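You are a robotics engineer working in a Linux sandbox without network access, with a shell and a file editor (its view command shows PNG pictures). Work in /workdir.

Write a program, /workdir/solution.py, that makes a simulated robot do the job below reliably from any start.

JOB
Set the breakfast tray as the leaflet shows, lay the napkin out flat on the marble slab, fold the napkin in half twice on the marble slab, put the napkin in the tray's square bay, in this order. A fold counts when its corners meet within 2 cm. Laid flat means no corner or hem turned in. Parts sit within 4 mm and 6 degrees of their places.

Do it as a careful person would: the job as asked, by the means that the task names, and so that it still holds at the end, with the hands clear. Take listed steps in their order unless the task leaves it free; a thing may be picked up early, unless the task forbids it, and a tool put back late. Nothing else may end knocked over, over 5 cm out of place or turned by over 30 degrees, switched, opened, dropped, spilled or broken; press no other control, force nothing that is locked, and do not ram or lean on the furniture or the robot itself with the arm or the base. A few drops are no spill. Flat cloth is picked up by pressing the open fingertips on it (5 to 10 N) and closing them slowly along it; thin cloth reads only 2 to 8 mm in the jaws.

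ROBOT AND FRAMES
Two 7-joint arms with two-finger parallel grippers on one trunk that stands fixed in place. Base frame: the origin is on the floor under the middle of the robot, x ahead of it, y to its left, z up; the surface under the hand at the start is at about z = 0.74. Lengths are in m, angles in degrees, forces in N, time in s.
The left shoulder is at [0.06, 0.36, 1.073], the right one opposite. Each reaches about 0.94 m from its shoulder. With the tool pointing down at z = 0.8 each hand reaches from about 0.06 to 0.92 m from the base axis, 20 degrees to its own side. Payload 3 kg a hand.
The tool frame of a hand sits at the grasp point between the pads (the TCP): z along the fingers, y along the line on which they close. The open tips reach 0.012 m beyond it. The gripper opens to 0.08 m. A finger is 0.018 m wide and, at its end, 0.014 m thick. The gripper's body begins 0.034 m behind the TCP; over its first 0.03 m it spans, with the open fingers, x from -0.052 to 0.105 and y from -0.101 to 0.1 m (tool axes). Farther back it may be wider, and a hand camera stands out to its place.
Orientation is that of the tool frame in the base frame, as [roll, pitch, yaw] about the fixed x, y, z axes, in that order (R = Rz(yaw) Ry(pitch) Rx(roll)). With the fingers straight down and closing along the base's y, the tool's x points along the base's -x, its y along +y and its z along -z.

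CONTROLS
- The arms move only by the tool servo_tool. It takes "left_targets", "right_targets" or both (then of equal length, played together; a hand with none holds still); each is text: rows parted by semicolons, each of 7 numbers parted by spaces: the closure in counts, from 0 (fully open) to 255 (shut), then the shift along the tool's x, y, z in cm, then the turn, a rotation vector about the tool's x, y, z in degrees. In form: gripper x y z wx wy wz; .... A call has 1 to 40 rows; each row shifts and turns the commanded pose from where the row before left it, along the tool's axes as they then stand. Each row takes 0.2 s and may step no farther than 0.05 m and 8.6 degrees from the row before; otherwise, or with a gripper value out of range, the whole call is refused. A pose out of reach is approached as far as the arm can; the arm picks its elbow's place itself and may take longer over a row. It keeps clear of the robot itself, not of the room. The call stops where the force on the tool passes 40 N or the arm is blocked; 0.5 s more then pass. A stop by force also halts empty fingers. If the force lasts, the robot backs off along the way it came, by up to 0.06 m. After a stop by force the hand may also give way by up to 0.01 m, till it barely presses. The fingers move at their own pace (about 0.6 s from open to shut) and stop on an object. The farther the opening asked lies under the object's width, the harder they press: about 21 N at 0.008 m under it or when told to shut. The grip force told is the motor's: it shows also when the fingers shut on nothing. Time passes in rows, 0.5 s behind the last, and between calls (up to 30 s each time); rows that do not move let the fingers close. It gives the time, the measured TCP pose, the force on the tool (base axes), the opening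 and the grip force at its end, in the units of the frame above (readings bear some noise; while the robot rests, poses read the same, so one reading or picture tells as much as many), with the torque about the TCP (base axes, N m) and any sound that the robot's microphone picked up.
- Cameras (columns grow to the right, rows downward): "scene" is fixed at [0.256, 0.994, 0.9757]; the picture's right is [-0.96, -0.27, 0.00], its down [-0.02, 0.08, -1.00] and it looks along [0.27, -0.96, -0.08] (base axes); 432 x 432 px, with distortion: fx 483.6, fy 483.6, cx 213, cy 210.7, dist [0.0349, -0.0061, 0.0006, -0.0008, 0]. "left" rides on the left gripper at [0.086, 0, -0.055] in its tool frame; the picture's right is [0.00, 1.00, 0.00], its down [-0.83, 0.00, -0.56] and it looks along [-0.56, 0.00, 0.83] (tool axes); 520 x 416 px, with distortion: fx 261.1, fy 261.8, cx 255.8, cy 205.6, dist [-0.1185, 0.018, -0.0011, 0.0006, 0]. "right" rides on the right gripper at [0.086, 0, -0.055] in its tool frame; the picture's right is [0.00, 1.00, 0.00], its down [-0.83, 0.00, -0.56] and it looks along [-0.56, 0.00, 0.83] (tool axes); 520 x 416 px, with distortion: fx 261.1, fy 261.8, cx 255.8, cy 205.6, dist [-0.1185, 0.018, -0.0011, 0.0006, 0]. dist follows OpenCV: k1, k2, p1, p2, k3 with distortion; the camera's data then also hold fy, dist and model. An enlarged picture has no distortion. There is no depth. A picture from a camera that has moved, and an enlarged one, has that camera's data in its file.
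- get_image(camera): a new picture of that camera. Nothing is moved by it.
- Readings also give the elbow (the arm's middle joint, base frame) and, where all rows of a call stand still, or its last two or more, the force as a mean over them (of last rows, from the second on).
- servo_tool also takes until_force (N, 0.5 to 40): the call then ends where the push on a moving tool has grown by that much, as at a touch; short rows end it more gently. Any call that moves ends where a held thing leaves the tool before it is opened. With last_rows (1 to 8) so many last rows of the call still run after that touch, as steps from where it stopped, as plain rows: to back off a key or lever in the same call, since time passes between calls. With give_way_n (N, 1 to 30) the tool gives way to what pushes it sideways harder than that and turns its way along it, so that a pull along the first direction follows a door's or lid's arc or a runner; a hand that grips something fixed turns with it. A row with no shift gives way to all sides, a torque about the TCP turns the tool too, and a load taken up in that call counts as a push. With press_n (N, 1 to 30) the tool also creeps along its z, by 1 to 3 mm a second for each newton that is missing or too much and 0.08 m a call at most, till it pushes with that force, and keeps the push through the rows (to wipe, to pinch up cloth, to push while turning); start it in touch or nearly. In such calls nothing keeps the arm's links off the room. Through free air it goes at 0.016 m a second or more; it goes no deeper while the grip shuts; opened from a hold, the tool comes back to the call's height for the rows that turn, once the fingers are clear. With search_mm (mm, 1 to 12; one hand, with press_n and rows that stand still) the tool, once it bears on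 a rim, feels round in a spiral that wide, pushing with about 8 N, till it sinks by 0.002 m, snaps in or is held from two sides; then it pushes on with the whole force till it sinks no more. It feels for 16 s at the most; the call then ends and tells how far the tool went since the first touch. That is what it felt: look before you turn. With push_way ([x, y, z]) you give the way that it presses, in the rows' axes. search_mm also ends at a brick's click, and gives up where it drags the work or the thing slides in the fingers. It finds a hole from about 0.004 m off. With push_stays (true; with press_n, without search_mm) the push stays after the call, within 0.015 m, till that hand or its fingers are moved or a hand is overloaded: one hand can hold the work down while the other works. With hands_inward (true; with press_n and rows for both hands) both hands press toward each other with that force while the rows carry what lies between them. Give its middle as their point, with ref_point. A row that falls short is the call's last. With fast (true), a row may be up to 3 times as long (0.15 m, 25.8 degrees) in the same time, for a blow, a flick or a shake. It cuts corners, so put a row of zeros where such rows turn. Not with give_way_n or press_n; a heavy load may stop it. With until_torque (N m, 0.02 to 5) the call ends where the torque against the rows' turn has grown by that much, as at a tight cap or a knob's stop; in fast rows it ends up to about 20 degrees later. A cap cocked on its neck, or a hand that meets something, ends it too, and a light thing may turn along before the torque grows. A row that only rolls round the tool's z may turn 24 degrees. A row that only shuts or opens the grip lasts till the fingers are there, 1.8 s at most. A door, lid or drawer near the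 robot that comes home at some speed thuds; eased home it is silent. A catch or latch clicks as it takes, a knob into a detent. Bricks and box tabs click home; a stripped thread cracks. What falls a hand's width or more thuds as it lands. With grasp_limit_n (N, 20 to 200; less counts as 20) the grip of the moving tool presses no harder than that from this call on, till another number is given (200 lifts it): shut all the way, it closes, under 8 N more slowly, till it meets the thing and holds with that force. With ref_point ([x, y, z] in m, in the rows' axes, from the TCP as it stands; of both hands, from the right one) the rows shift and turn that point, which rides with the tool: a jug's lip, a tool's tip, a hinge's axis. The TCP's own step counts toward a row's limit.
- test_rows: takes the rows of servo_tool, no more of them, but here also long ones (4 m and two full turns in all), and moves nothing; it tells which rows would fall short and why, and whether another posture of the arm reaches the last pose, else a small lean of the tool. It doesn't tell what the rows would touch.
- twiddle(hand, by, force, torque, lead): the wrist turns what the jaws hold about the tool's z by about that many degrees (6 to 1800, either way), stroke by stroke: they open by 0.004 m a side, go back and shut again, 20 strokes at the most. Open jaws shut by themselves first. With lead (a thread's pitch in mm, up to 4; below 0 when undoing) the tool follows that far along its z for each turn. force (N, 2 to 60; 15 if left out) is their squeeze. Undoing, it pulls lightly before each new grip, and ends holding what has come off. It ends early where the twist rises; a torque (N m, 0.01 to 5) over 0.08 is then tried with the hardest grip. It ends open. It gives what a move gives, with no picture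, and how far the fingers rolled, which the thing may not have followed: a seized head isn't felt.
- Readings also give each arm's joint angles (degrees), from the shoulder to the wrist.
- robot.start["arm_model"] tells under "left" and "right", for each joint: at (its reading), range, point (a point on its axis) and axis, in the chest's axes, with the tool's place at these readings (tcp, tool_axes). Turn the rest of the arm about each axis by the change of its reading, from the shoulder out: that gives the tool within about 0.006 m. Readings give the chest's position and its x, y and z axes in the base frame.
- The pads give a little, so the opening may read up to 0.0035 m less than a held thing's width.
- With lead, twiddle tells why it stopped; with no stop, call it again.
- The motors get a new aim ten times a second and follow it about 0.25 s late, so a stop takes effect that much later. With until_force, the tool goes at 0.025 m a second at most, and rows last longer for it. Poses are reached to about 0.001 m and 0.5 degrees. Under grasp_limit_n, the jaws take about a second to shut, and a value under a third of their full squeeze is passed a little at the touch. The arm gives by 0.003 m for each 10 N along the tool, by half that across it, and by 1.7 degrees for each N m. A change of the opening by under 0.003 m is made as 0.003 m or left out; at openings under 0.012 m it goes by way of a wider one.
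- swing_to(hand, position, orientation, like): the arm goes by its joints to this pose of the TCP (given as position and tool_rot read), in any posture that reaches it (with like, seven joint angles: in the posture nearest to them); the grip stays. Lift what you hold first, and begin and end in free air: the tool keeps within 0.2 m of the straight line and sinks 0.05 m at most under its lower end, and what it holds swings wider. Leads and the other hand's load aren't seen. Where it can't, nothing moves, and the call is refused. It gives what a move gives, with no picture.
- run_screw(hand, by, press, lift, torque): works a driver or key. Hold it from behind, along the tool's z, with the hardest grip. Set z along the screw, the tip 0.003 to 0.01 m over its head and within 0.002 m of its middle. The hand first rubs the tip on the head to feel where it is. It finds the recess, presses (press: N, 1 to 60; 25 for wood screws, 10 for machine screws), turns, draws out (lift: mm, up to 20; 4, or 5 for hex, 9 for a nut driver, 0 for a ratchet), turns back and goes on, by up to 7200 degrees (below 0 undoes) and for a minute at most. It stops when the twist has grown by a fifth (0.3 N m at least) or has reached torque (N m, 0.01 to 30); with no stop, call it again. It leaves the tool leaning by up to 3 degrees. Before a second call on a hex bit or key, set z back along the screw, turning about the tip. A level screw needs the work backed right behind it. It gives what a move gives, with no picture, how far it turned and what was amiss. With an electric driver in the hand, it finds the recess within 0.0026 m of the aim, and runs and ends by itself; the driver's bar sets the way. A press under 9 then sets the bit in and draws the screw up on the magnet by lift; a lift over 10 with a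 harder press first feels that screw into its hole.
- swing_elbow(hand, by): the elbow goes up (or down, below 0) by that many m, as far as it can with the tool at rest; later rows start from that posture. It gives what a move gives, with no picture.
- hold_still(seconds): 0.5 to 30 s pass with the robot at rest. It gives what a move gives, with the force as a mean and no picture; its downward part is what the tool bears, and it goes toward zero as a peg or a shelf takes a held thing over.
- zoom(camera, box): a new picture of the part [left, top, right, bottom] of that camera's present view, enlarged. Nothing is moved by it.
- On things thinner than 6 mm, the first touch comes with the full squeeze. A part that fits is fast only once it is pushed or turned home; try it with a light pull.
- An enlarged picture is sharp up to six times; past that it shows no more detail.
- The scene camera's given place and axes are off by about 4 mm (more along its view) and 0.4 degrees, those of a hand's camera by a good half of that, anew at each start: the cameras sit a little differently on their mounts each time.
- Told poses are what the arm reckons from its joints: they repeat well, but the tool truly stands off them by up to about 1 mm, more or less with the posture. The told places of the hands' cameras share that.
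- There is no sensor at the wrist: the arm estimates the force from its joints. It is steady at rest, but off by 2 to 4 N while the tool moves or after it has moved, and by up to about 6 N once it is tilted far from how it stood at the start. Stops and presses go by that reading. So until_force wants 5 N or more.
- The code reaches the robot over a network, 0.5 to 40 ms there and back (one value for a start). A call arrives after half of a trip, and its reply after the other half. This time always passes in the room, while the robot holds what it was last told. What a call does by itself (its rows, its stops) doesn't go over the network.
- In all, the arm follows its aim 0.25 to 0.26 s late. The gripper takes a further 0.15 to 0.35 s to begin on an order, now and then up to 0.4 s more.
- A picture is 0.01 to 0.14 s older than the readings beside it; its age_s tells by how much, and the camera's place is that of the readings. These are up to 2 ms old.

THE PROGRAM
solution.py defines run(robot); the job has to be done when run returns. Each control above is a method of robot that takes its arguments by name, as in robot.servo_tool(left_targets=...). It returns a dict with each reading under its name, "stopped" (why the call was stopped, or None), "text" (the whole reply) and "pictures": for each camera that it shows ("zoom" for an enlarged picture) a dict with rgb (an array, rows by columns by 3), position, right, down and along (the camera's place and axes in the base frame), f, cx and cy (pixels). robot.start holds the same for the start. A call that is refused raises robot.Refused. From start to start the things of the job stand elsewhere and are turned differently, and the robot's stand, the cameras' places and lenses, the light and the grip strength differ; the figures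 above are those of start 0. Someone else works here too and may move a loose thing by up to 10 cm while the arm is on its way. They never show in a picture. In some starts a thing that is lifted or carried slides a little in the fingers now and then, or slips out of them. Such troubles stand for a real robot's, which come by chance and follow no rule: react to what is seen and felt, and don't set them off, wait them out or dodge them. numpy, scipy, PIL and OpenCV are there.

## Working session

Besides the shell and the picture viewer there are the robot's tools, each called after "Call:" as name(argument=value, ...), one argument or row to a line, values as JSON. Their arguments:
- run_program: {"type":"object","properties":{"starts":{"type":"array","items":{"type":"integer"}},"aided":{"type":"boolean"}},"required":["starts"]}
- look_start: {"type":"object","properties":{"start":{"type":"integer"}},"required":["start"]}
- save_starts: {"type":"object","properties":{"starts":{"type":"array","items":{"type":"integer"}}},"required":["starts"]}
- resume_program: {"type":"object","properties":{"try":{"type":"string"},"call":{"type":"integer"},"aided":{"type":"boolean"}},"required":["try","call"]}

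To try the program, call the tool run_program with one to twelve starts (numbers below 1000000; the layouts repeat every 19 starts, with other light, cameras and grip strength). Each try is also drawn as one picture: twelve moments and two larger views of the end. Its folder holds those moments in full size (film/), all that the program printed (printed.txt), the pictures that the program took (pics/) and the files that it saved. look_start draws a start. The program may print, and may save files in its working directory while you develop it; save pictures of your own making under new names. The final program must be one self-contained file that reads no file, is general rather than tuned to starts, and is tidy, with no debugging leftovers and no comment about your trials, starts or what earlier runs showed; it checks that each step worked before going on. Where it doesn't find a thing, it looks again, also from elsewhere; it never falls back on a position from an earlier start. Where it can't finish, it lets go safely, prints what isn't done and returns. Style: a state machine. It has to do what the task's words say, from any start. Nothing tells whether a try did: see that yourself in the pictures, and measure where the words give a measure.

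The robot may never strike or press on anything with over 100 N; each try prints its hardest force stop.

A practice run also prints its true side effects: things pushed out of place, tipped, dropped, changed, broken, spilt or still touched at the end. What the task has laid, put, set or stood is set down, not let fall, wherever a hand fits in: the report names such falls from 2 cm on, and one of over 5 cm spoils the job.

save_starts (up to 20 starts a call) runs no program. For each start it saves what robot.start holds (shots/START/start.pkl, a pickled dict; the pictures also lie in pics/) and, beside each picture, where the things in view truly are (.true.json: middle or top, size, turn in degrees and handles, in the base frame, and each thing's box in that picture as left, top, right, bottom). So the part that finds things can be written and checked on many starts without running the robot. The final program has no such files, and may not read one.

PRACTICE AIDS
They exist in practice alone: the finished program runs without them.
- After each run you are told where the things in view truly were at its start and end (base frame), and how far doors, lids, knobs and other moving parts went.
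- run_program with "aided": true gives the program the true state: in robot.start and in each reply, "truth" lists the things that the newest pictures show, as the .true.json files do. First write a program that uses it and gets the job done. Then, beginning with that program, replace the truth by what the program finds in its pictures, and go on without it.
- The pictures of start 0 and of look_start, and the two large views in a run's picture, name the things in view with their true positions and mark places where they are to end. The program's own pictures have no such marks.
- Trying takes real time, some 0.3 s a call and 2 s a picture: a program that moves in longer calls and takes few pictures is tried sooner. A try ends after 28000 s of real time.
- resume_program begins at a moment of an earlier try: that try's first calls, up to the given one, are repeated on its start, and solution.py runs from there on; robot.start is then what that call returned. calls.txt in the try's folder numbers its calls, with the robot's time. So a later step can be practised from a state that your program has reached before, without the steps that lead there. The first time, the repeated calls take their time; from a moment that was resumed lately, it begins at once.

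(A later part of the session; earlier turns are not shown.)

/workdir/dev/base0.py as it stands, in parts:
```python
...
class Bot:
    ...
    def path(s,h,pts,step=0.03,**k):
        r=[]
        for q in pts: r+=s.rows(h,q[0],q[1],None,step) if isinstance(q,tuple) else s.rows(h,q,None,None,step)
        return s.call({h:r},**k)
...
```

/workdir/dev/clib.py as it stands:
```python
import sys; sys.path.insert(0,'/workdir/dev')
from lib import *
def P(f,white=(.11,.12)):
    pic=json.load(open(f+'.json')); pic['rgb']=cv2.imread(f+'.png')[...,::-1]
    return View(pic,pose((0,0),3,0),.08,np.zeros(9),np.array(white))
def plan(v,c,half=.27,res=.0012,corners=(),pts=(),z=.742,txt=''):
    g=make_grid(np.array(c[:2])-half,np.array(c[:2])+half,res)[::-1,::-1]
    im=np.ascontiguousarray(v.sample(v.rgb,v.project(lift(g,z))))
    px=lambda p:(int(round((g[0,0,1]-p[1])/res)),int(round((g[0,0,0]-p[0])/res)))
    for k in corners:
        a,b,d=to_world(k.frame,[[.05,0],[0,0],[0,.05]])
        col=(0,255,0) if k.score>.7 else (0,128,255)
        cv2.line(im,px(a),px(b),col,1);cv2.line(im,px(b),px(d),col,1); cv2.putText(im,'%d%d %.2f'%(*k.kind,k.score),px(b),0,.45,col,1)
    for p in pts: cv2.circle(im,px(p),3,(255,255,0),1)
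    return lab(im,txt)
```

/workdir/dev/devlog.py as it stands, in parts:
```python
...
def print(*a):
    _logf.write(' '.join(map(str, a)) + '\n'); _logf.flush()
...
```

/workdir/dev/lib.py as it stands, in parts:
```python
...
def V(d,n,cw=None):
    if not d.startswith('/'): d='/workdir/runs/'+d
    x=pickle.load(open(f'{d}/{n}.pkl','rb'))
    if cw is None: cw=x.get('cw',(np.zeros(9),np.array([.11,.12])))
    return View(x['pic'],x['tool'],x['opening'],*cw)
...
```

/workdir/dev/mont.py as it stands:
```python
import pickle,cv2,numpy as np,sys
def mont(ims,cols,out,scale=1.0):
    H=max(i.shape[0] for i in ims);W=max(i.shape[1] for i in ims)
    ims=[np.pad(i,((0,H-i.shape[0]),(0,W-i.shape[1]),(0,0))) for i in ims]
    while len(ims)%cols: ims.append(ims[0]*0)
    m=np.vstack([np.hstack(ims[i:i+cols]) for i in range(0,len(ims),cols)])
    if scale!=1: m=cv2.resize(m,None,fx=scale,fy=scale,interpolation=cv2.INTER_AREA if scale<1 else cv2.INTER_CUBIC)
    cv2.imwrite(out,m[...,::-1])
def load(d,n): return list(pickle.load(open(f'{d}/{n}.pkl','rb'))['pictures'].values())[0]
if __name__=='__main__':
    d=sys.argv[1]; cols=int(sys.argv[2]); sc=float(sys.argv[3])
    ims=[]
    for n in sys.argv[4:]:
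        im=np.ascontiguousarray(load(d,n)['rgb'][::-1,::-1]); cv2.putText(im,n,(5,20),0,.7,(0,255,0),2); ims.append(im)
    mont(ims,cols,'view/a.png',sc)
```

View /workdir/view/a.png

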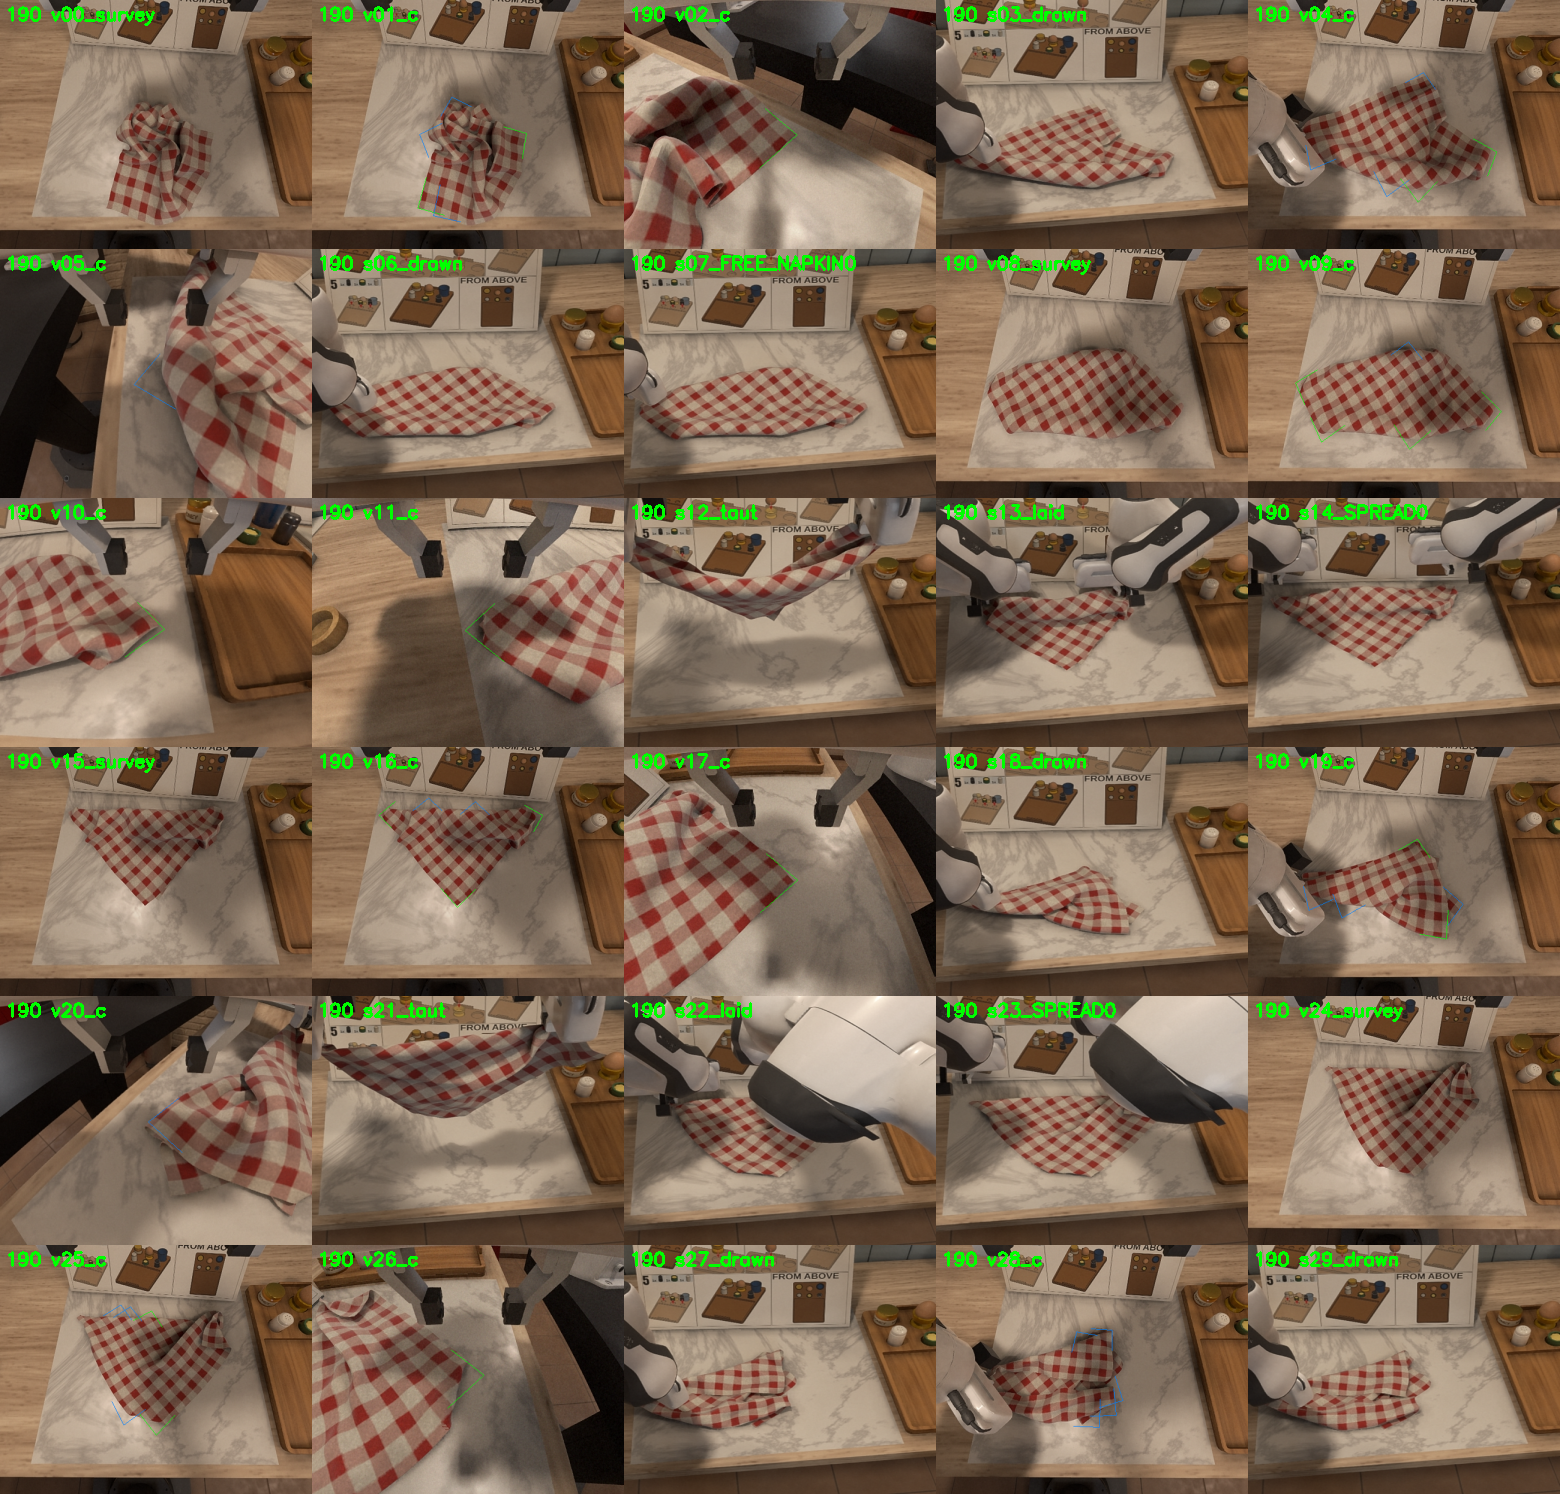

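```bash
cd /workdir && python3 dev/see.py 6 0.55 '042_:v01_*,v04_*' ; for s in 191 192 193 194 199 200 201 202 203 207 208; do echo $s; sed -n '/READ_NAPKIN/,$p' runs/042_start$s/log.txt | grep -E "^  v0[14] |^NAP drawn" | head -3 | cut -c1-170; done
```

```text
191
  v01 11 0.98 (0.542 -0.238 71) 01 0.96 (0.404 -0.035 277) 10 0.51 (0.412 -0.137 7) 10 0.50 (0.561 -0.187 157) 11 0.49 (0.635 -0.003 184)
  v04 11 0.90 (0.559 -0.256 74)
192
  v01 01 0.97 (0.392 -0.031 267) 01 0.88 (0.542 -0.226 70) 01 0.62 (0.616 -0.049 149) 11 0.59 (0.408 -0.204 16) 11 0.57 (0.626 -0.116 128)
NAP drawn [[0.455, -0.083, 0.741], [0.459, -0.197, 0.745], [0.564, -0.096, 0.741], [0.486, 0.138, 0.787]] 0.31 0.795
  v04 01 0.73 (0.440 0.130 285) 00 0.65 (0.453 -0.200 32) 11 0.63 (0.507 0.161 191) 01 0.61 (0.420 0.055 283) 01 0.60 (0.399 -0.029 287)
193
  v01 01 0.95 (0.476 0.150 251) 11 0.71 (0.524 -0.079 49) 11 0.67 (0.581 -0.067 65) 00 0.61 (0.555 -0.076 61) 01 0.56 (0.463 0.121 252)
NAP drawn [[0.48, -0.038, 0.741], [0.541, -0.137, 0.746], [0.592, -0.001, 0.74], [0.536, 0.187, 0.796]] 0.33 0.796
  v04 10 0.81 (0.607 -0.069 110) 11 0.69 (0.564 0.215 193) 10 0.69 (0.497 -0.165 32) 11 0.64 (0.452 -0.018 298) 01 0.63 (0.458 -0.107 305)
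194
  v01 01 0.90 (0.385 0.116 286) 01 0.78 (0.583 -0.077 86) 11 0.59 (0.553 0.183 221) 10 0.57 (0.527 -0.089 69) 01 0.55 (0.623 0.037 114)
NAP drawn [[0.468, 0.024, 0.753], [0.518, -0.035, 0.741], [0.473, 0.016, 0.742], [0.481, 0.288, 0.785]] 0.42 0.801
  v04 01 0.95 (0.513 -0.053 32) 00 0.74 (0.398 0.023 354) 10 0.68 (0.587 0.169 175) 10 0.67 (0.556 0.237 172) 10 0.66 (0.622 0.097 174)
199
  v01 01 0.98 (0.296 -0.041 278) 11 0.82 (0.453 -0.257 66) 11 0.59 (0.547 -0.032 160) 01 0.58 (0.506 -0.219 79) 10 0.58 (0.306 -0.143 5)
200
  v01 01 0.97 (0.472 0.086 275) 00 0.61 (0.650 -0.087 67) 01 0.56 (0.473 0.021 279) 00 0.54 (0.708 0.060 145) 01 0.53 (0.471 0.055 276)
NAP drawn [[0.54, 0.11, 0.741], [0.495, -0.127, 0.743], [0.555, -0.056, 0.77], [0.534, 0.238, 0.788]] 0.33 0.798
  v04 11 0.75 (0.431 0.060 306) 11 0.72 (0.426 0.004 312) 11 0.69 (0.466 0.220 298) 11 0.64 (0.439 0.113 305) 11 0.63 (0.449 0.166 304)
201
  v01 01 0.97 (0.341 -0.118 281) 01 0.81 (0.544 -0.302 86) 11 0.54 (0.380 -0.295 4) 11 0.51 (0.570 -0.098 174) 00 0.51 (0.592 -0.136 148)
202
  v01 01 0.97 (0.462 0.009 270) 11 0.83 (0.648 -0.188 73) 00 0.66 (0.621 -0.201 64) 11 0.62 (0.591 -0.208 56) 01 0.55 (0.458 -0.023 272)
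NAP drawn [[0.582, -0.263, 0.784], [0.507, -0.003, 0.756], [0.619, 0.077, 0.741], [0.561, -0.106, 0.775]] 0.36 0.795
203
  v01 01 0.98 (0.383 -0.000 255) 10 0.88 (0.477 -0.242 69) 01 0.66 (0.593 -0.035 136) 00 0.60 (0.506 0.031 229) 11 0.58 (0.479 0.026 239)
NAP drawn [[0.539, -0.042, 0.741], [0.458, -0.179, 0.743], [0.472, -0.145, 0.742], [0.484, 0.137, 0.79]] 0.45 0.794
  v04 11 0.70 (0.388 0.084 308) 01 0.68 (0.489 -0.246 56) 10 0.68 (0.367 -0.031 309) 10 0.67 (0.577 -0.057 176) 01 0.67 (0.372 0.041 313)
207
  v01 01 0.97 (0.501 0.134 241) 11 0.65 (0.567 -0.118 58) 01 0.56 (0.696 0.047 129) 10 0.55 (0.690 0.022 118) 01 0.52 (0.438 0.006 289)
NAP drawn [[0.584, 0.012, 0.741], [0.534, -0.137, 0.743], [0.548, -0.099, 0.741], [0.537, 0.188, 0.79]] 0.42 0.794
  v04 01 0.78 (0.541 -0.171 67) 11 0.67 (0.421 0.096 304) 11 0.67 (0.411 0.044 308) 11 0.66 (0.439 0.151 293) 10 0.65 (0.478 0.178 296)
208
  v01 01 0.95 (0.447 0.110 262) 01 0.81 (0.611 -0.098 65) 10 0.59 (0.682 0.096 173) 11 0.54 (0.450 -0.034 8) 11 0.51 (0.611 0.144 227)
NAP drawn [[0.499, -0.022, 0.746], [0.593, -0.042, 0.742], [0.496, -0.045, 0.741], [0.536, 0.239, 0.787]] 0.41 0.793
  v04 01 0.70 (0.668 -0.071 85) 10 0.68 (0.678 0.032 171) 11 0.68 (0.483 0.187 278) 10 0.67 (0.650 0.101 170) 11 0.67 (0.500 -0.047 -1)
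```

View /workdir/view/a.png

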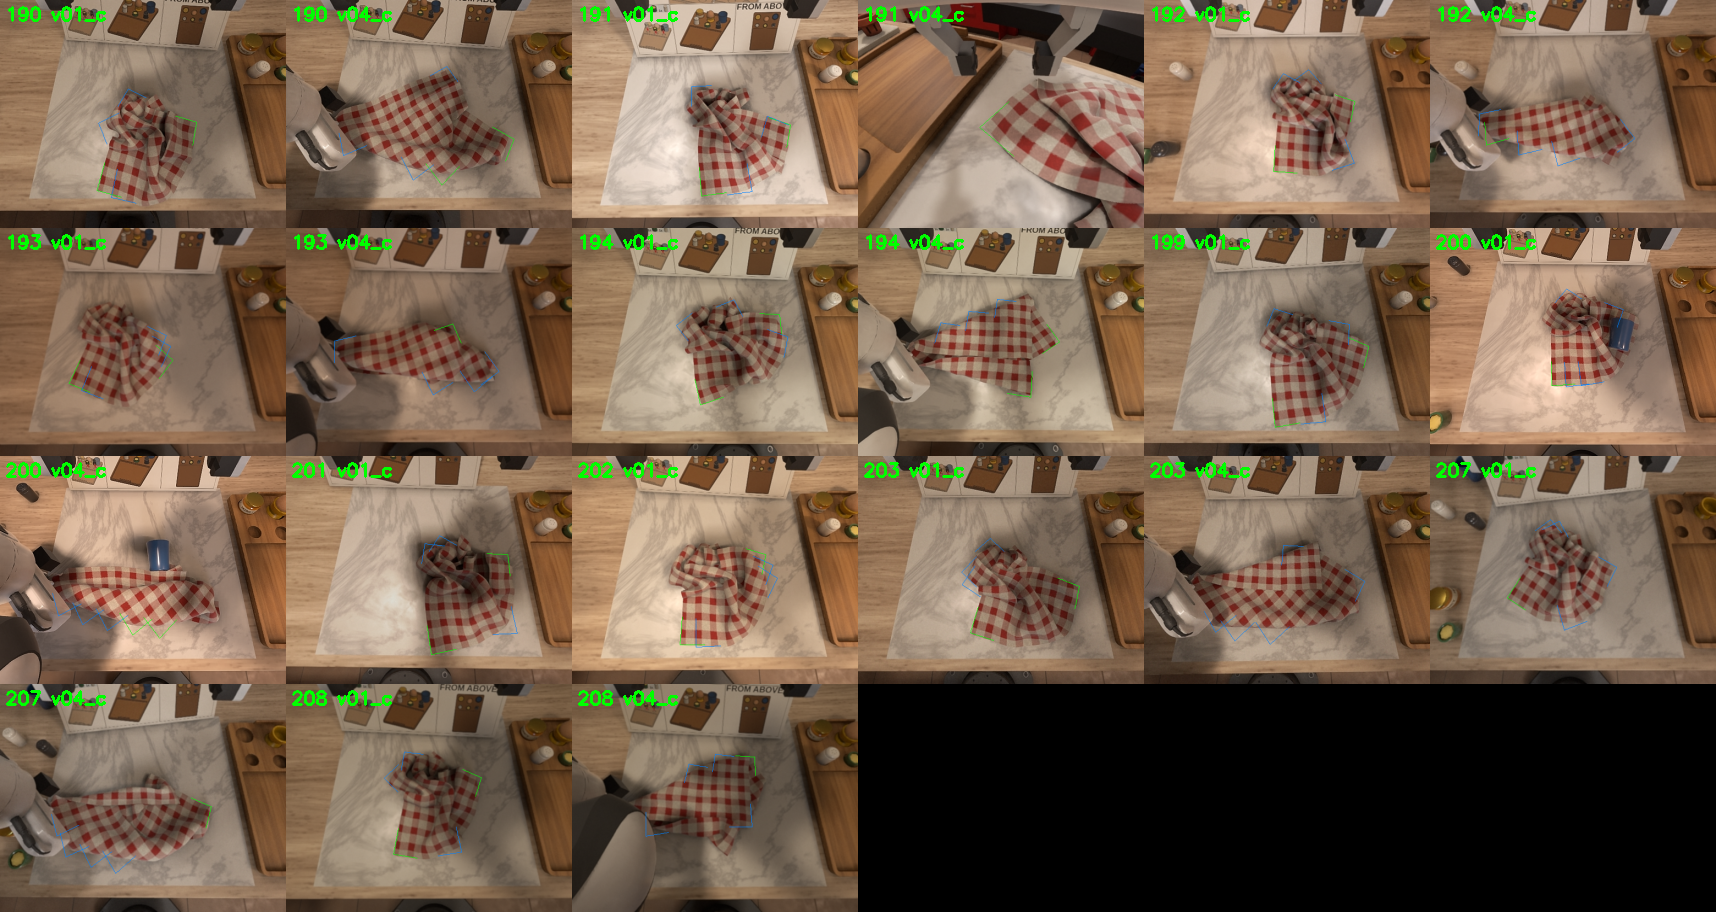

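```bash
cd /workdir && cat dev/clib.py dev/lib.py; ls shots | tr '\n' ' '; ls shots/0 shots/0/pics 2>/dev/null; python3 - <<'E'
import json,glob
f=glob.glob('/workdir/shots/0/**/*.true.json',recursive=True)[0]
for t in json.load(open(f)) if isinstance(json.load(open(f)),list) else json.load(open(f)).get('things'):
    if t['name']=='napkin': print(t)
E
```

```text
import sys; sys.path.insert(0,'/workdir/dev')
from lib import *
def P(f,white=(.11,.12)):
    pic=json.load(open(f+'.json')); pic['rgb']=cv2.imread(f+'.png')[...,::-1]
    return View(pic,pose((0,0),3,0),.08,np.zeros(9),np.array(white))
def plan(v,c,half=.27,res=.0012,corners=(),pts=(),z=.742,txt=''):
    g=make_grid(np.array(c[:2])-half,np.array(c[:2])+half,res)[::-1,::-1]
    im=np.ascontiguousarray(v.sample(v.rgb,v.project(lift(g,z))))
    px=lambda p:(int(round((g[0,0,1]-p[1])/res)),int(round((g[0,0,0]-p[0])/res)))
    for k in corners:
        a,b,d=to_world(k.frame,[[.05,0],[0,0],[0,.05]])
        col=(0,255,0) if k.score>.7 else (0,128,255)
        cv2.line(im,px(a),px(b),col,1);cv2.line(im,px(b),px(d),col,1); cv2.putText(im,'%d%d %.2f'%(*k.kind,k.score),px(b),0,.45,col,1)
    for p in pts: cv2.circle(im,px(p),3,(255,255,0),1)
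    return lab(im,txt)
import sys,pickle,glob,os,json,time
import numpy as np, cv2
sys.path.insert(0,'/workdir/dev')
from mont import mont
np.set_printoptions(precision=4, suppress=True, linewidth=200)
def source(upto='9'):
    g={}
    src='\n\n'.join(open(f).read() for f in sorted(glob.glob('/workdir/src/*.py')) if os.path.basename(f)<upto+'~')
    open('/tmp/_all.py','w').write(src)
    exec(compile(src,'/tmp/_all.py','exec'),g)
    return g
G=source()
globals().update({k:v for k,v in G.items() if not k.startswith('__')})
def V(d,n,cw=None):
    if not d.startswith('/'): d='/workdir/runs/'+d
    x=pickle.load(open(f'{d}/{n}.pkl','rb'))
    if cw is None: cw=x.get('cw',(np.zeros(9),np.array([.11,.12])))
    return View(x['pic'],x['tool'],x['opening'],*cw)
NM={'blue coffee beaker':'beaker','small honey pot':'honey pot','yellow egg cup':'egg cup','boiled egg':'egg','salt shaker':'salt shaker','pepper shaker':'pepper shaker','green butter pot':'butter pot','wooden egg rest':'egg rest'}
def up(im): return np.ascontiguousarray(im[::-1,::-1])
def lab(im,t):
    im=np.ascontiguousarray(im); cv2.putText(im,str(t),(5,20),0,.6,(0,255,0),2); return im
0 1 10 11 12 13 14 15 16 17 18 2 3 4 5 6 7 8 9 shots/0:
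pics
start.pkl

shots/0/pics:
000_left.json
000_left.png
000_left.true.json
000_right.json
000_right.png
000_right.true.json
000_scene.json
000_scene.png
000_scene.true.json
{'name': 'napkin', 'centre': [0.409, -0.063, 0.755], 'corners': [[0.291, -0.11, 0.746], [0.437, -0.183, 0.741], [0.502, -0.023, 0.741], [0.303, 0.031, 0.743]], 'top_z': 0.791, 'own_corners': [[0.443, -0.031, 0.741], [0.498, -0.092, 0.759], [0.437, -0.183, 0.741], [0.303, 0.031, 0.743]], 'lies_open': 0.33, 'box': [235, 254, 340, 290]}
```

```bash
cd /workdir && cat > dev/t_heap2.py <<'E'
import sys; sys.path.insert(0,'/workdir/dev')
from clib import *
ims=[]
for d in sorted(glob.glob('/workdir/runs/042_*')):
    s=int(d.split('start')[1]); T=None
    for f in glob.glob(f'/workdir/shots/{s%19}/pics/*.true.json'):
        j=json.load(open(f)); j=j if isinstance(j,list) else j['things']
        for t in j:
            if t['name']=='napkin': T=np.array(t['own_corners'])
    v=V(d,'v00_survey')
    c=T[2,:2]+[-.02,.03]
    im=plan(v,c,.1,.0005,pts=T,txt='%d z%.0f'%(s,(T[2,2]-.74)*1000))
    ims.append(im)
mont(ims,4,'/workdir/view/a.png')
E
python3 dev/t_heap2.py
```

```text
(no output)
```

View /workdir/view/a.png

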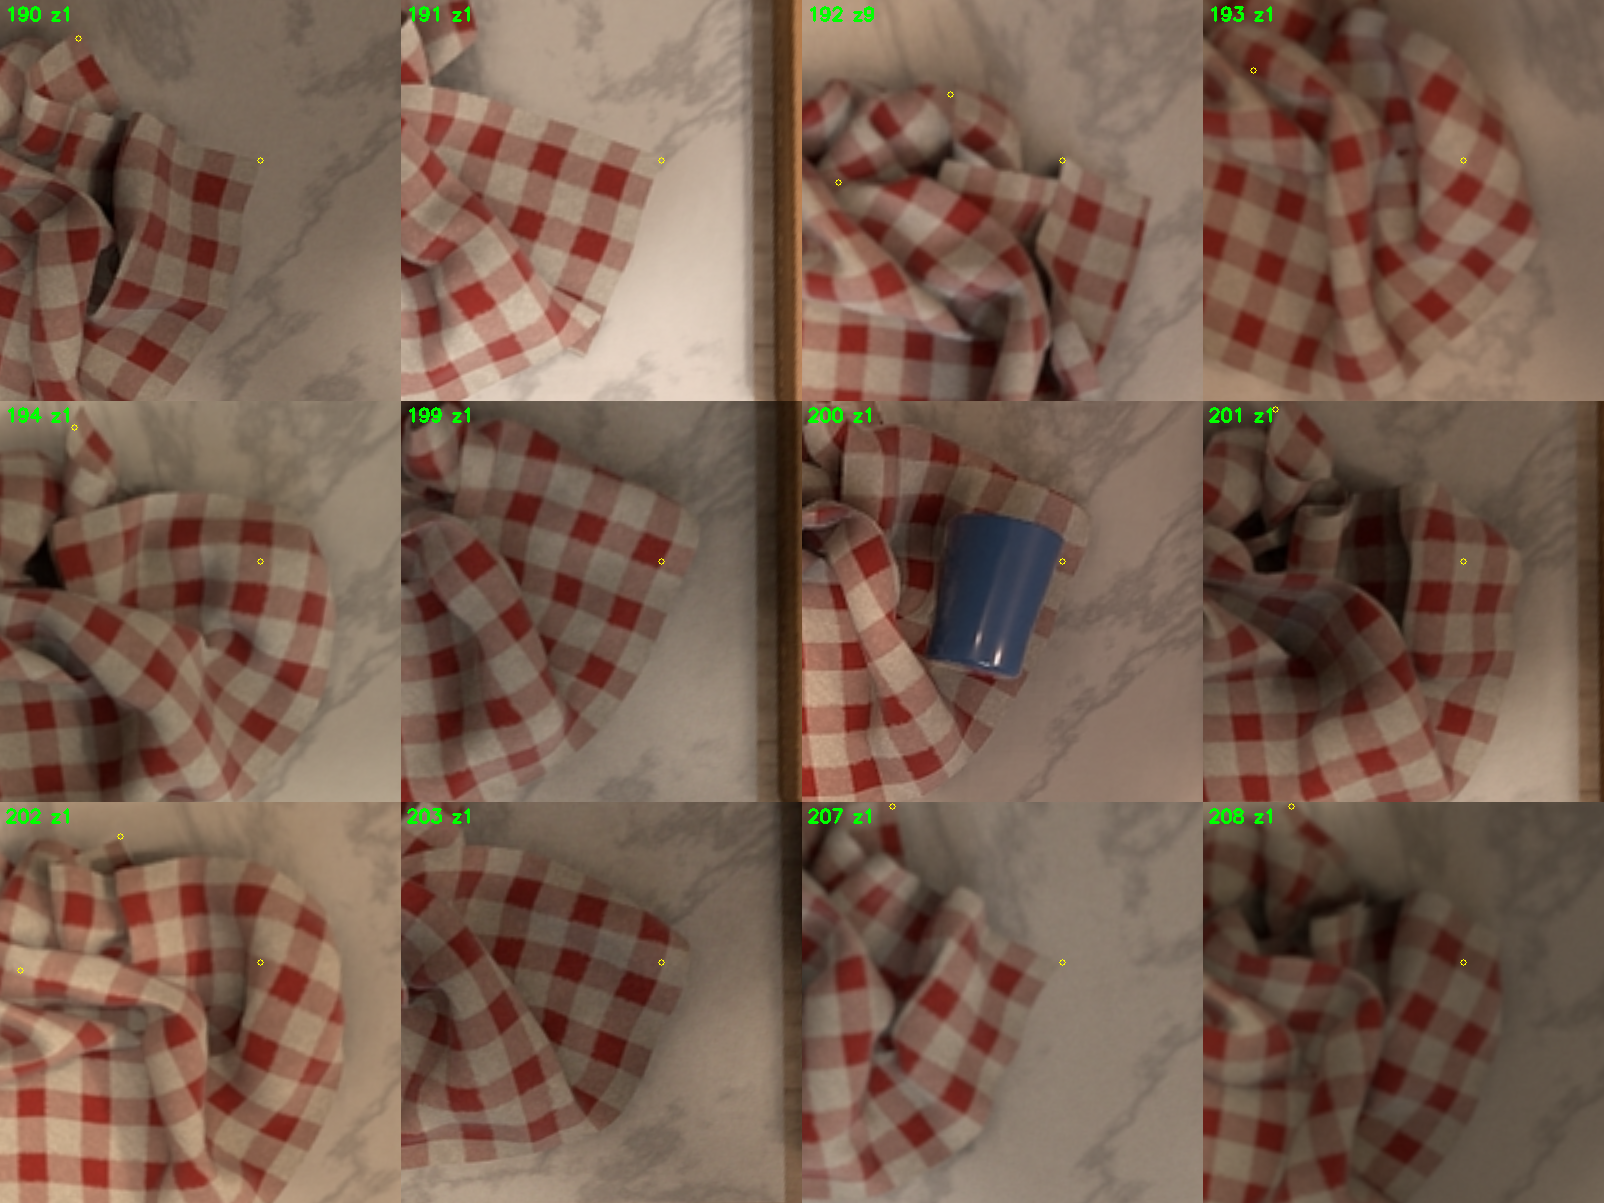

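```bash
cd /workdir && for s in 191 199 201 202 203 208; do echo "-- $s $(grep -m1 '^slab' runs/042_start$s/log.txt | cut -c1-36)"; grep SHORT runs/042_start$s/log.txt | awk '!a[substr($0,1,30)]++' | head -3 | cut -c1-520; done; python3 - <<'E'
import pickle
s=pickle.load(open('/workdir/shots/0/start.pkl','rb'))
print(s['arm_model']['left'])
E
grep -h "HARD" runs/042*/log.txt | cut -c1-250; grep -B8 "was stopped on its way (stopped" runs/042_start203/log.txt | cut -c1-200
```

```text
-- 191 slab [ 0.5904 -0.0631  0.    ] 0.371
SHORT right [-0.0002  0.0008  0.0187 -0.3954 -1.3139  0.5417] [  0.5524  -0.244    0.744  208.704    0.       0.    ] ['right_joint angles: [-147.2, -30.2, 163.9, 132.7, 20.5, 20.3, -208.9]', 'right hand out of reach, approached as far as the arm can: row 6 (row 6: joint 3, 7 at its end (1 is at the shoulder); short by 0.006 m and 1.0 degrees)']
-- 199 slab [ 0.4908 -0.0632  0.3005] 0.392
SHORT left [ 0.0011  0.0201 -0.003   1.8027  1.9045  0.0921] [ 0.6069  0.1317  0.7599 -0.9021 -1.203  -0.1811] ['left_joint angles: [61.2, 48.0, -39.1, 113.4, 49.4, 37.1, -9.5]']
SHORT right [-0.0015 -0.0003  0.0253  0.2952  0.0773  0.2098] [  0.5048  -0.0225   0.782  -47.095    0.       0.    ] ['right_joint angles: [163.7, -44.4, -127.6, 121.0, -54.3, 42.8, 119.2]', 'right hand out of reach, approached as far as the arm can: row 2 (row 2: joint 1, 7 at its end (1 is at the shoulder); short by 0.025 m and 0.0 degrees)']
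SHORT right [ 0.0013 -0.0013  0.0146  0.6609  0.4378  0.6988] [  0.5052  -0.0236   0.782  -46.7595   0.       0.    ] ['right_joint angles: [163.7, -46.3, -128.2, 120.2, -55.6, 42.6, 118.5]', 'right hand out of reach, approached as far as the arm can: row 2 (row 2: joint 1, 7 at its end (1 is at the shoulder); short by 0.013 m and 1.0 degrees)']
-- 201 slab [ 0.5424 -0.1103  0.    ] 0.378
SHORT left [-0.0012 -0.3319  0.3784 -3.2    -0.2     0.2236] [  0.482    0.0884   0.8    -45.       0.       0.    ] ['left_joint angles: [52.0, 47.9, 8.9, 30.1, -6.5, 102.2, 8.4]', 'left hand out of reach, approached as far as the arm can: row 17 (row 17: the arm is stretched; short by 0.014 m and 3.0 degrees)']
SHORT left [ 0.0013 -0.3382  0.3643 -0.0999 -0.0002 -0.1414] [  0.482    0.0884   0.8    -45.       0.       0.    ] ['left_joint angles: [53.3, 48.5, 5.7, 31.2, -4.5, 100.4, 11.2]', 'left hand out of reach, approached as far as the arm can: row 17 (row 17: the arm is stretched; short by 0.026 m and 0.0 degrees)']
SHORT left [ 0.0012 -0.339   0.3632 -0.2001 -0.1414  0.0005] [  0.482    0.0884   0.8    -45.       0.       0.    ] ['left_joint angles: [54.3, 53.4, 3.6, 22.4, -2.8, 104.2, 10.6]', 'left hand out of reach, approached as far as the arm can: row 17 (row 17: the arm is stretched; short by 0.027 m and 0.0 degrees)']
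-- 202 slab [ 0.6464 -0.0584 -0.3005] 0.346
SHORT left [ -0.0008  -0.3118   0.3572 -13.5999   0.0333   0.1375] [  0.5827   0.1398   0.8    -45.       0.       0.    ] ['left_joint angles: [51.3, 52.4, -20.0, 26.4, 16.2, 102.5, -16.3]', 'left hand out of reach, approached as far as the arm can: row 20 (row 20: the arm is stretched; short by 0.022 m and 6.0 degrees)']
-- 203 slab [ 0.5443 -0.0742  0.    ] 0.366
SHORT left [ 0.0005  0.0119 -0.0109 -1.1006 -0.5737 -0.4133] [  0.4818   0.1389   0.8    -45.       0.       0.    ] ['left_joint angles: [-21.8, 29.9, 41.0, 138.5, -48.5, 25.4, 14.5]']
SHORT left [ 0.0047  0.0175 -0.0048  0.8959  1.0658 -0.0366] [  0.6063   0.063    0.7659 -43.9998  -0.067   -0.2133] ['left_joint angles: [65.4, 51.1, -39.5, 106.6, 47.5, 40.7, -44.8]']
-- 208 slab [0.594  0.0373 0.3005] 0.310886
SHORT left [-0.0017  0.0175  0.0398  2.6622  0.4478  0.2013] [  0.4518   0.0132   0.83   -78.564  -14.7022  -2.9741] ['left_joint angles: [157.9, -22.5, -124.5, 141.7, -26.4, 16.9, -21.5]', 'left hand out of reach, approached as far as the arm can: row 24 (row 24: the arm would meet the other arm; short by 0.019 m and 3.0 degrees)']
{'at': [5.59, 2.0, 1.52, 127.42, -0.11, 50.51, 7.11], 'range': [[-164.0, 164.0], [-99.0, 99.0], [-164.0, 164.0], [6.0, 174.0], [-164.0, 164.0], [-33.0, 179.0], [-209.0, 119.0]], 'point': [[0.06, 0.36, 0.0], [0.06, 0.36, 0.0], [0.071, 0.3589, 0.3158], [0.1528, 0.3487, 0.3129], [0.4991, 0.3053, 0.1329], [0.4991, 0.3053, 0.1329], [0.5866, 0.2944, 0.026]], 'axis': [[0.0, 0.0, -1.0], [0.0974, 0.9952, 0.0], [-0.0347, 0.0034, -0.9994], [0.1238, 0.9923, -0.0009], [-0.7666, 0.0962, 0.6349], [0.125, 0.9922, 0.0005], [-0.0013, -0.0004, 1.0]], 'slides': [False, False, False, False, False, False, False], 'tcp': [0.5867, 0.2944, -0.074], 'tool_axes':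 [[-1.0, 0.0013, -0.0013], [0.0013, 1.0, 0.0004], [0.0013, 0.0004, -1.0]]}
  v08 10 0.76 (0.475 0.169 217) 01 0.70 (0.501 -0.228 63) 11 0.67 (0.367 -0.016 311) 11 0.63 (0.364 -0.065 313) 01 0.63 (0.387 -0.178 328)
  joints right [-50.0, -25.1, 19.6, 143.2, 9.0, 61.1, -36.4]
  v09 10 0.79 (0.480 0.168 214)
  PINCH left [  0.4771   0.1543   0.752  -11.052    0.       0.    ] 0.7536 0.0017
    width 0.0017
  carry (array([  0.4817,   0.1392,   0.7997, -45.0997]), 0.0017) 
NAP drawn [[0.558, -0.051, 0.741], [0.511, -0.171, 0.741], [0.448, -0.133, 0.761], [0.48, 0.142, 0.807]] 0.42 0.807
  v11 01 0.75 (0.549 -0.222 64) 11 0.74 (0.399 0.076 313) 01 0.66 (0.389 -0.018 320) 01 0.66 (0.387 0.031 319) 10 0.63 (0.394 -0.092 323)
Trouble while laying the napkin flat: the right hand was stopped on its way (stopped in row 18 (right hand): the force on the tool passed its limit at 54 N (the readings are from after the stop) (hand
```

```bash
cd /workdir && grep -c SWING runs/042*/log.txt | tr '\n' ' '; echo; sed -n '/READ_NAPKIN/,$p' runs/042_start199/log.txt | grep -E "joints|SWING|==|PINCH|SHORT" | cut -c1-110 | head -48; head -c 1500 runs/042_start199/calls.txt; cat src/25_outlines.py | head -30
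```

```text
runs/042_start190/log.txt:0 runs/042_start191/log.txt:1 runs/042_start192/log.txt:0 runs/042_start193/log.txt:1 runs/042_start194/log.txt:1 runs/042_start199/log.txt:2 runs/042_start200/log.txt:2 runs/042_start201/log.txt:0 runs/042_start202/log.txt:0 runs/042_start203/log.txt:2 runs/042_start207/log.txt:0 runs/042_start208/log.txt:1 
== READ_NAPKIN 394.1
== SPREAD 398.8
  PINCH right [  0.4463  -0.2432   0.752  200.436   -0.       0.    ] 0.7537 0.0023
  PINCH left [   0.2977   -0.0621    0.752  -119.484    -0.        0.    ] 0.7534 0.0018
SHORT left [ 0.0011  0.0201 -0.003   1.8027  1.9045  0.0921] [ 0.6069  0.1317  0.7599 -0.9021 -1.203  -0.1811]
== READ_NAPKIN 449.4
  joints left [110.0, 30.1, -142.3, 142.7, 20.1, 63.4, -45.3]
  SWING left [ 0.4201  0.5601  1.0701  0.1001 -0.1002  0.0998] [7.4, -28.3, -33.7, 142.5, -17.2, 62.8, -14.9]
== SMOOTH 464.0
  joints right [-21.6, -23.7, -7.0, 143.1, -3.5, 60.4, -26.1]
== READ_NAPKIN 495.5
  joints left [5.3, -28.0, -31.7, 142.9, -16.5, 62.5, -15.4]
== FOLD_ONCE 507.9
  PINCH left [   0.3322    0.0906    0.752  -134.9702   -0.       -0.    ] 0.7534 0.0018
  PINCH right [  0.3225  -0.1972   0.752  134.1658  -0.       0.    ] 0.7539 0.0018
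== READ_NAPKIN 551.5
  joints left [30.1, -40.6, -52.8, 141.6, -33.4, 69.3, -1.8]
== SMOOTH 561.6
  joints right [-41.3, -24.5, 11.1, 144.0, 5.8, 59.9, -34.2]
== READ_NAPKIN 592.5
  joints left [30.2, -41.6, -52.3, 142.0, -34.3, 69.7, -1.1]
== TURN_STRIP 604.2
== READ_NAPKIN 619.1
== FOLD_TWICE 623.4
  PINCH left [   0.3187    0.0271    0.752  -133.5475   -0.        0.    ] 0.7538 0.0021
  PINCH right [ 0.2937 -0.0856  0.752  82.6685 12.996  -0.3238] 0.756 0.0013
== READ_NAPKIN 668.9
  joints left [101.4, 33.6, -135.1, 142.0, 25.6, 65.3, -50.3]
  SWING left [ 0.4202  0.5601  1.0703 -0.1002  0.1003  0.1998] [7.0, -28.2, -33.3, 142.6, -17.1, 62.7, -15.1]
== SMOOTH 685.7
  joints right [54.5, -70.8, -62.6, 137.4, -57.0, 93.3, 17.2]
== READ_NAPKIN 705.4
  joints left [4.7, -27.7, -31.0, 142.7, -15.7, 62.2, -16.4]
== LINE_UP 717.7
SHORT right [-0.0015 -0.0003  0.0253  0.2952  0.0773  0.2098] [  0.5048  -0.0225   0.782  -47.095    0.       
== FREE_NAPKIN 727.9
  joints right [51.2, -65.0, -62.6, 137.9, -53.5, 88.1, 14.7]
== READ_NAPKIN 739.7
== LINE_UP 745.2
SHORT right [ 0.0013 -0.0013  0.0146  0.6609  0.4378  0.6988] [  0.5052  -0.0236   0.782  -46.7595   0.       
== FREE_NAPKIN 755.4
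  joints right [50.8, -65.8, -62.1, 138.6, -54.0, 88.6, 15.1]
== READ_NAPKIN 767.2
== LINE_UP 772.8
SHORT right [ 0.0012 -0.0012  0.0252  0.3025  0.2231  0.3467] [  0.505   -0.0232   0.782  -47.1022   0.       
== FREE_NAPKIN 782.9
  joints right [50.3, -65.2, -62.0, 138.7, -53.6, 87.9, 14.7]
== READ_NAPKIN 794.7
1 3.5 s servo_tool
2 6.6 s servo_tool
3 6.6 s get_image
4 8.7 s servo_tool
5 8.7 s get_image
6 9.1 s test_rows
7 11.0 s servo_tool
8 11.0 s get_image
9 11.0 s test_rows
10 14.9 s servo_tool
11 14.9 s get_image
12 15.0 s test_rows
13 18.9 s servo_tool
14 18.9 s get_image
15 18.9 s test_rows
16 23.6 s servo_tool
17 23.6 s get_image
18 24.3 s test_rows
19 29.8 s servo_tool
20 29.9 s test_rows
21 36.6 s servo_tool
22 36.6 s get_image
23 36.6 s test_rows
24 41.3 s servo_tool
25 41.3 s get_image
26 41.3 s test_rows
27 45.2 s servo_tool
28 45.2 s get_image
29 45.3 s test_rows
30 50.0 s servo_tool
31 50.0 s get_image
32 50.6 s test_rows
33 54.7 s servo_tool
34 54.7 s get_image
35 54.7 s test_rows
36 57.8 s servo_tool
37 57.8 s get_image
38 57.9 s test_rows
39 61.0 s servo_tool
40 61.0 s get_image
41 62.5 s test_rows
42 67.0 s servo_tool
43 67.0 s test_rows
44 67.1 s test_rows
45 75.2 s servo_tool
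46 75.2 s get_image
47 77.9 s servo_tool
48 78.8 s servo_tool
49 79.7 s servo_tool
50 80.6 s servo_tool
51 80.6 s get_image
52 81.8 s servo_tool
53 81.8 s test_rows
54 88.8 s servo_tool
55 88.8 s get_image
56 89.7 s servo_tool
57 90.6 s servo_tool
58 91.5 s servo_tool
59 92.2 s servo_tool
60 94.5 s servo_tool
61 95.4 s servo_tool
62 97.1 s servo_tool
63 97.2 s get_image
64 97.3 s test_rows
65 97.4 s test_rows
66 105.9 s servo_tool
67 106.6 s servo_tool
68 106.6 s get_image
69 109.9 s servo_tool
70 110.8 s servo_tool
71 111.7 s servo_tool
72 112.6 s servo_tool
73 112.6 s get_image
74 114.3 s # ---------------------------------------------------------------- finding the slab, the tray and the leaflet

SLAB = np.array([0.41, 0.45])
TRAY = np.array([0.356, 0.222])
DECK, TRAY_FLOOR = 0.7575, 0.747
BAY, BAY_SIDE = np.array([-0.067, 0.0]), 0.206
WELLS = {"egg cup": (0.1228, 0.0, 0.0225), "honey pot": (0.1388, 0.072, 0.0235), "beaker": (0.1388, -0.072, 0.0245),
         "salt shaker": (0.0668, 0.07, 0.0165), "butter pot": (0.0628, 0.0, 0.0185),
         "pepper shaker": (0.0668, -0.07, 0.0165)}
LEAFLET_WIDTH, LEAFLET_DEPTH, LEAFLET_FACE = 0.42, 0.193, 0.3
LEAFLET_RISE = np.array([0.4695, 0.0, 0.883])
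BROWNER, PALER, DARKER = (1.5, 3.0, 0.0), (-4.0, -4.0, 0.0), (0.0, 0.0, -3.5)


def line_edges(corners, change, gap, closed=False):
    """Rows of point, outward normal and inward change of tone, along corners that run anticlockwise."""
    corners = np.array(corners, float)
    rows = []
    for a, b in zip(corners, np.roll(corners, -1, 0) if closed else corners[1:]):
        n = max(2, int(norm(b - a) / gap))
        for share in (np.arange(n) + 0.5) / n:
            rows.append([*(a + share * (b - a)), 0, *unit(bearing(b - a) - 90), 0, *change])
    return np.reshape(rows, (-1, 3, 3))


def rectangle(middle, size):
    return np.add(middle, np.multiply([(-1, -1), (1, -1), (1, 1), (-1, 1)], size) / 2)


def on_level(edges, z):
```

```bash
cd /workdir && python3 dev/see.py 5 0.66 '042_start199:[sv]0[2-7]_*' '042_start202:[sv]0[2-7]_*' '042_start191:[sv]0[5-9]_*,[sv]1[0-9]_*' ; for s in 199 202 191; do sed -n '/READ_NAPKIN/,$p' runs/042_start$s/log.txt | grep -E "^NAP (taut|SPREAD|SMOOTH0)|flat|sheet" | head -9 | cut -c1-170; done
```

```text
  sheet (array([-0.0634, -0.0709, 13.4731]), array([0.236 , 0.2394]), np.float64(0.719))
NAP taut [[0.382, 0.09, 0.815], [0.398, -0.218, 0.819], [0.393, -0.169, 1.108], [0.393, 0.092, 1.11]] 0.08 1.125
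NAP SPREAD0 [[0.323, 0.1, 0.741], [0.326, -0.222, 0.741], [0.632, -0.2, 0.761], [0.635, 0.083, 0.748]] 0.97 0.761
  sheet (array([-0.0129, -0.0002, -0.3026]), array([0.3253, 0.3237]), np.float64(0.954))
NAP SMOOTH0 [[0.325, 0.1, 0.741], [0.325, -0.222, 0.741], [0.64, -0.222, 0.756], [0.642, 0.09, 0.753]] 0.98 0.756
  sheet (array([-0.0121, -0.0021, -0.5462]), array([0.3247, 0.3286]), np.float64(0.949))
  flat 00 0.97 [  0.3222   0.0988 -89.9702] 01 0.98 [ 0.3262 -0.2208 -0.5462] 10 0.95 [   0.6441    0.0967 -179.9702] 11 0.89 [ 0.6408 -0.2282 87.2938]
  sheet (array([-0.0208,  0.0174,  0.9005]), array([0.1637, 0.3285]), np.float64(0.942))
  sheet (array([-0.0193,  0.0202,  0.8792]), array([0.1637, 0.326 ]), np.float64(0.956))
  sheet (array([-0.078 , -0.0081, -2.366 ]), array([0.2147, 0.226 ]), np.float64(0.769))
NAP taut [[0.536, 0.087, 0.809], [0.503, -0.205, 0.836], [0.543, -0.198, 1.084], [0.543, 0.095, 1.105]] 0.09 1.123
NAP SPREAD0 [[0.474, 0.092, 0.741], [0.494, -0.223, 0.741], [0.811, -0.208, 0.748], [0.783, 0.097, 0.75]] 0.96 0.75
  sheet (array([-0.0026,  0.0001,  3.6787]), array([0.3222, 0.3258]), np.float64(0.944))
  sheet (array([-0.0025,  0.0001,  3.716 ]), array([0.3222, 0.3258]), np.float64(0.945))
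  flat 00 0.95 [  0.4719   0.0917 -85.996 ] 01 0.98 [ 0.4945 -0.2212  2.276 ] 10 0.92 [   0.7896    0.1121 -173.548 ] 11 0.92 [ 0.81   -0.2058 97.316 ]
  sheet (array([-0.0207,  0.0145,  1.0891]), array([0.164 , 0.3258]), np.float64(0.941))
  sheet (array([-0.0189,  0.0138,  1.59  ]), array([0.1662, 0.3266]), np.float64(0.938))
  sheet (array([-0.0267,  0.0197, 90.4268]), array([0.1635, 0.3225]), np.float64(0.953))
  sheet (array([-0.0634, -0.0574, 13.8349]), array([0.2267, 0.2212]), np.float64(0.704))
Trouble while laying the napkin flat: a corner of the napkin was not caught.
  sheet (array([-0.0585, -0.068 , 18.6218]), array([0.2319, 0.2314]), np.float64(0.718))
NAP taut [[0.481, 0.128, 0.818], [0.528, -0.165, 0.799], [0.494, -0.177, 1.107], [0.491, 0.094, 1.115]] 0.08 1.116
NAP SPREAD0 [[0.417, 0.166, 0.741], [0.372, -0.151, 0.741], [0.685, -0.2, 0.747], [0.715, 0.113, 0.747]] 0.96 0.757
  sheet (array([-0.043 ,  0.0443, -7.2873]), array([0.3203, 0.3315]), np.float64(0.935))
NAP SMOOTH0 [[0.417, 0.166, 0.741], [0.372, -0.151, 0.741], [0.694, -0.196, 0.744], [0.718, 0.122, 0.741]] 0.97 0.752
  sheet (array([-0.0387,  0.0463, -7.3903]), array([0.3282, 0.3262]), np.float64(0.94))
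  flat 00 0.97 [  0.4142   0.1649 -96.8143] 01 0.96 [ 0.3739 -0.1513 -8.8303] 10 0.73 [   0.727     0.1192 -190.9903] 11 0.96 [ 0.6941 -0.1959 83.1857]
```

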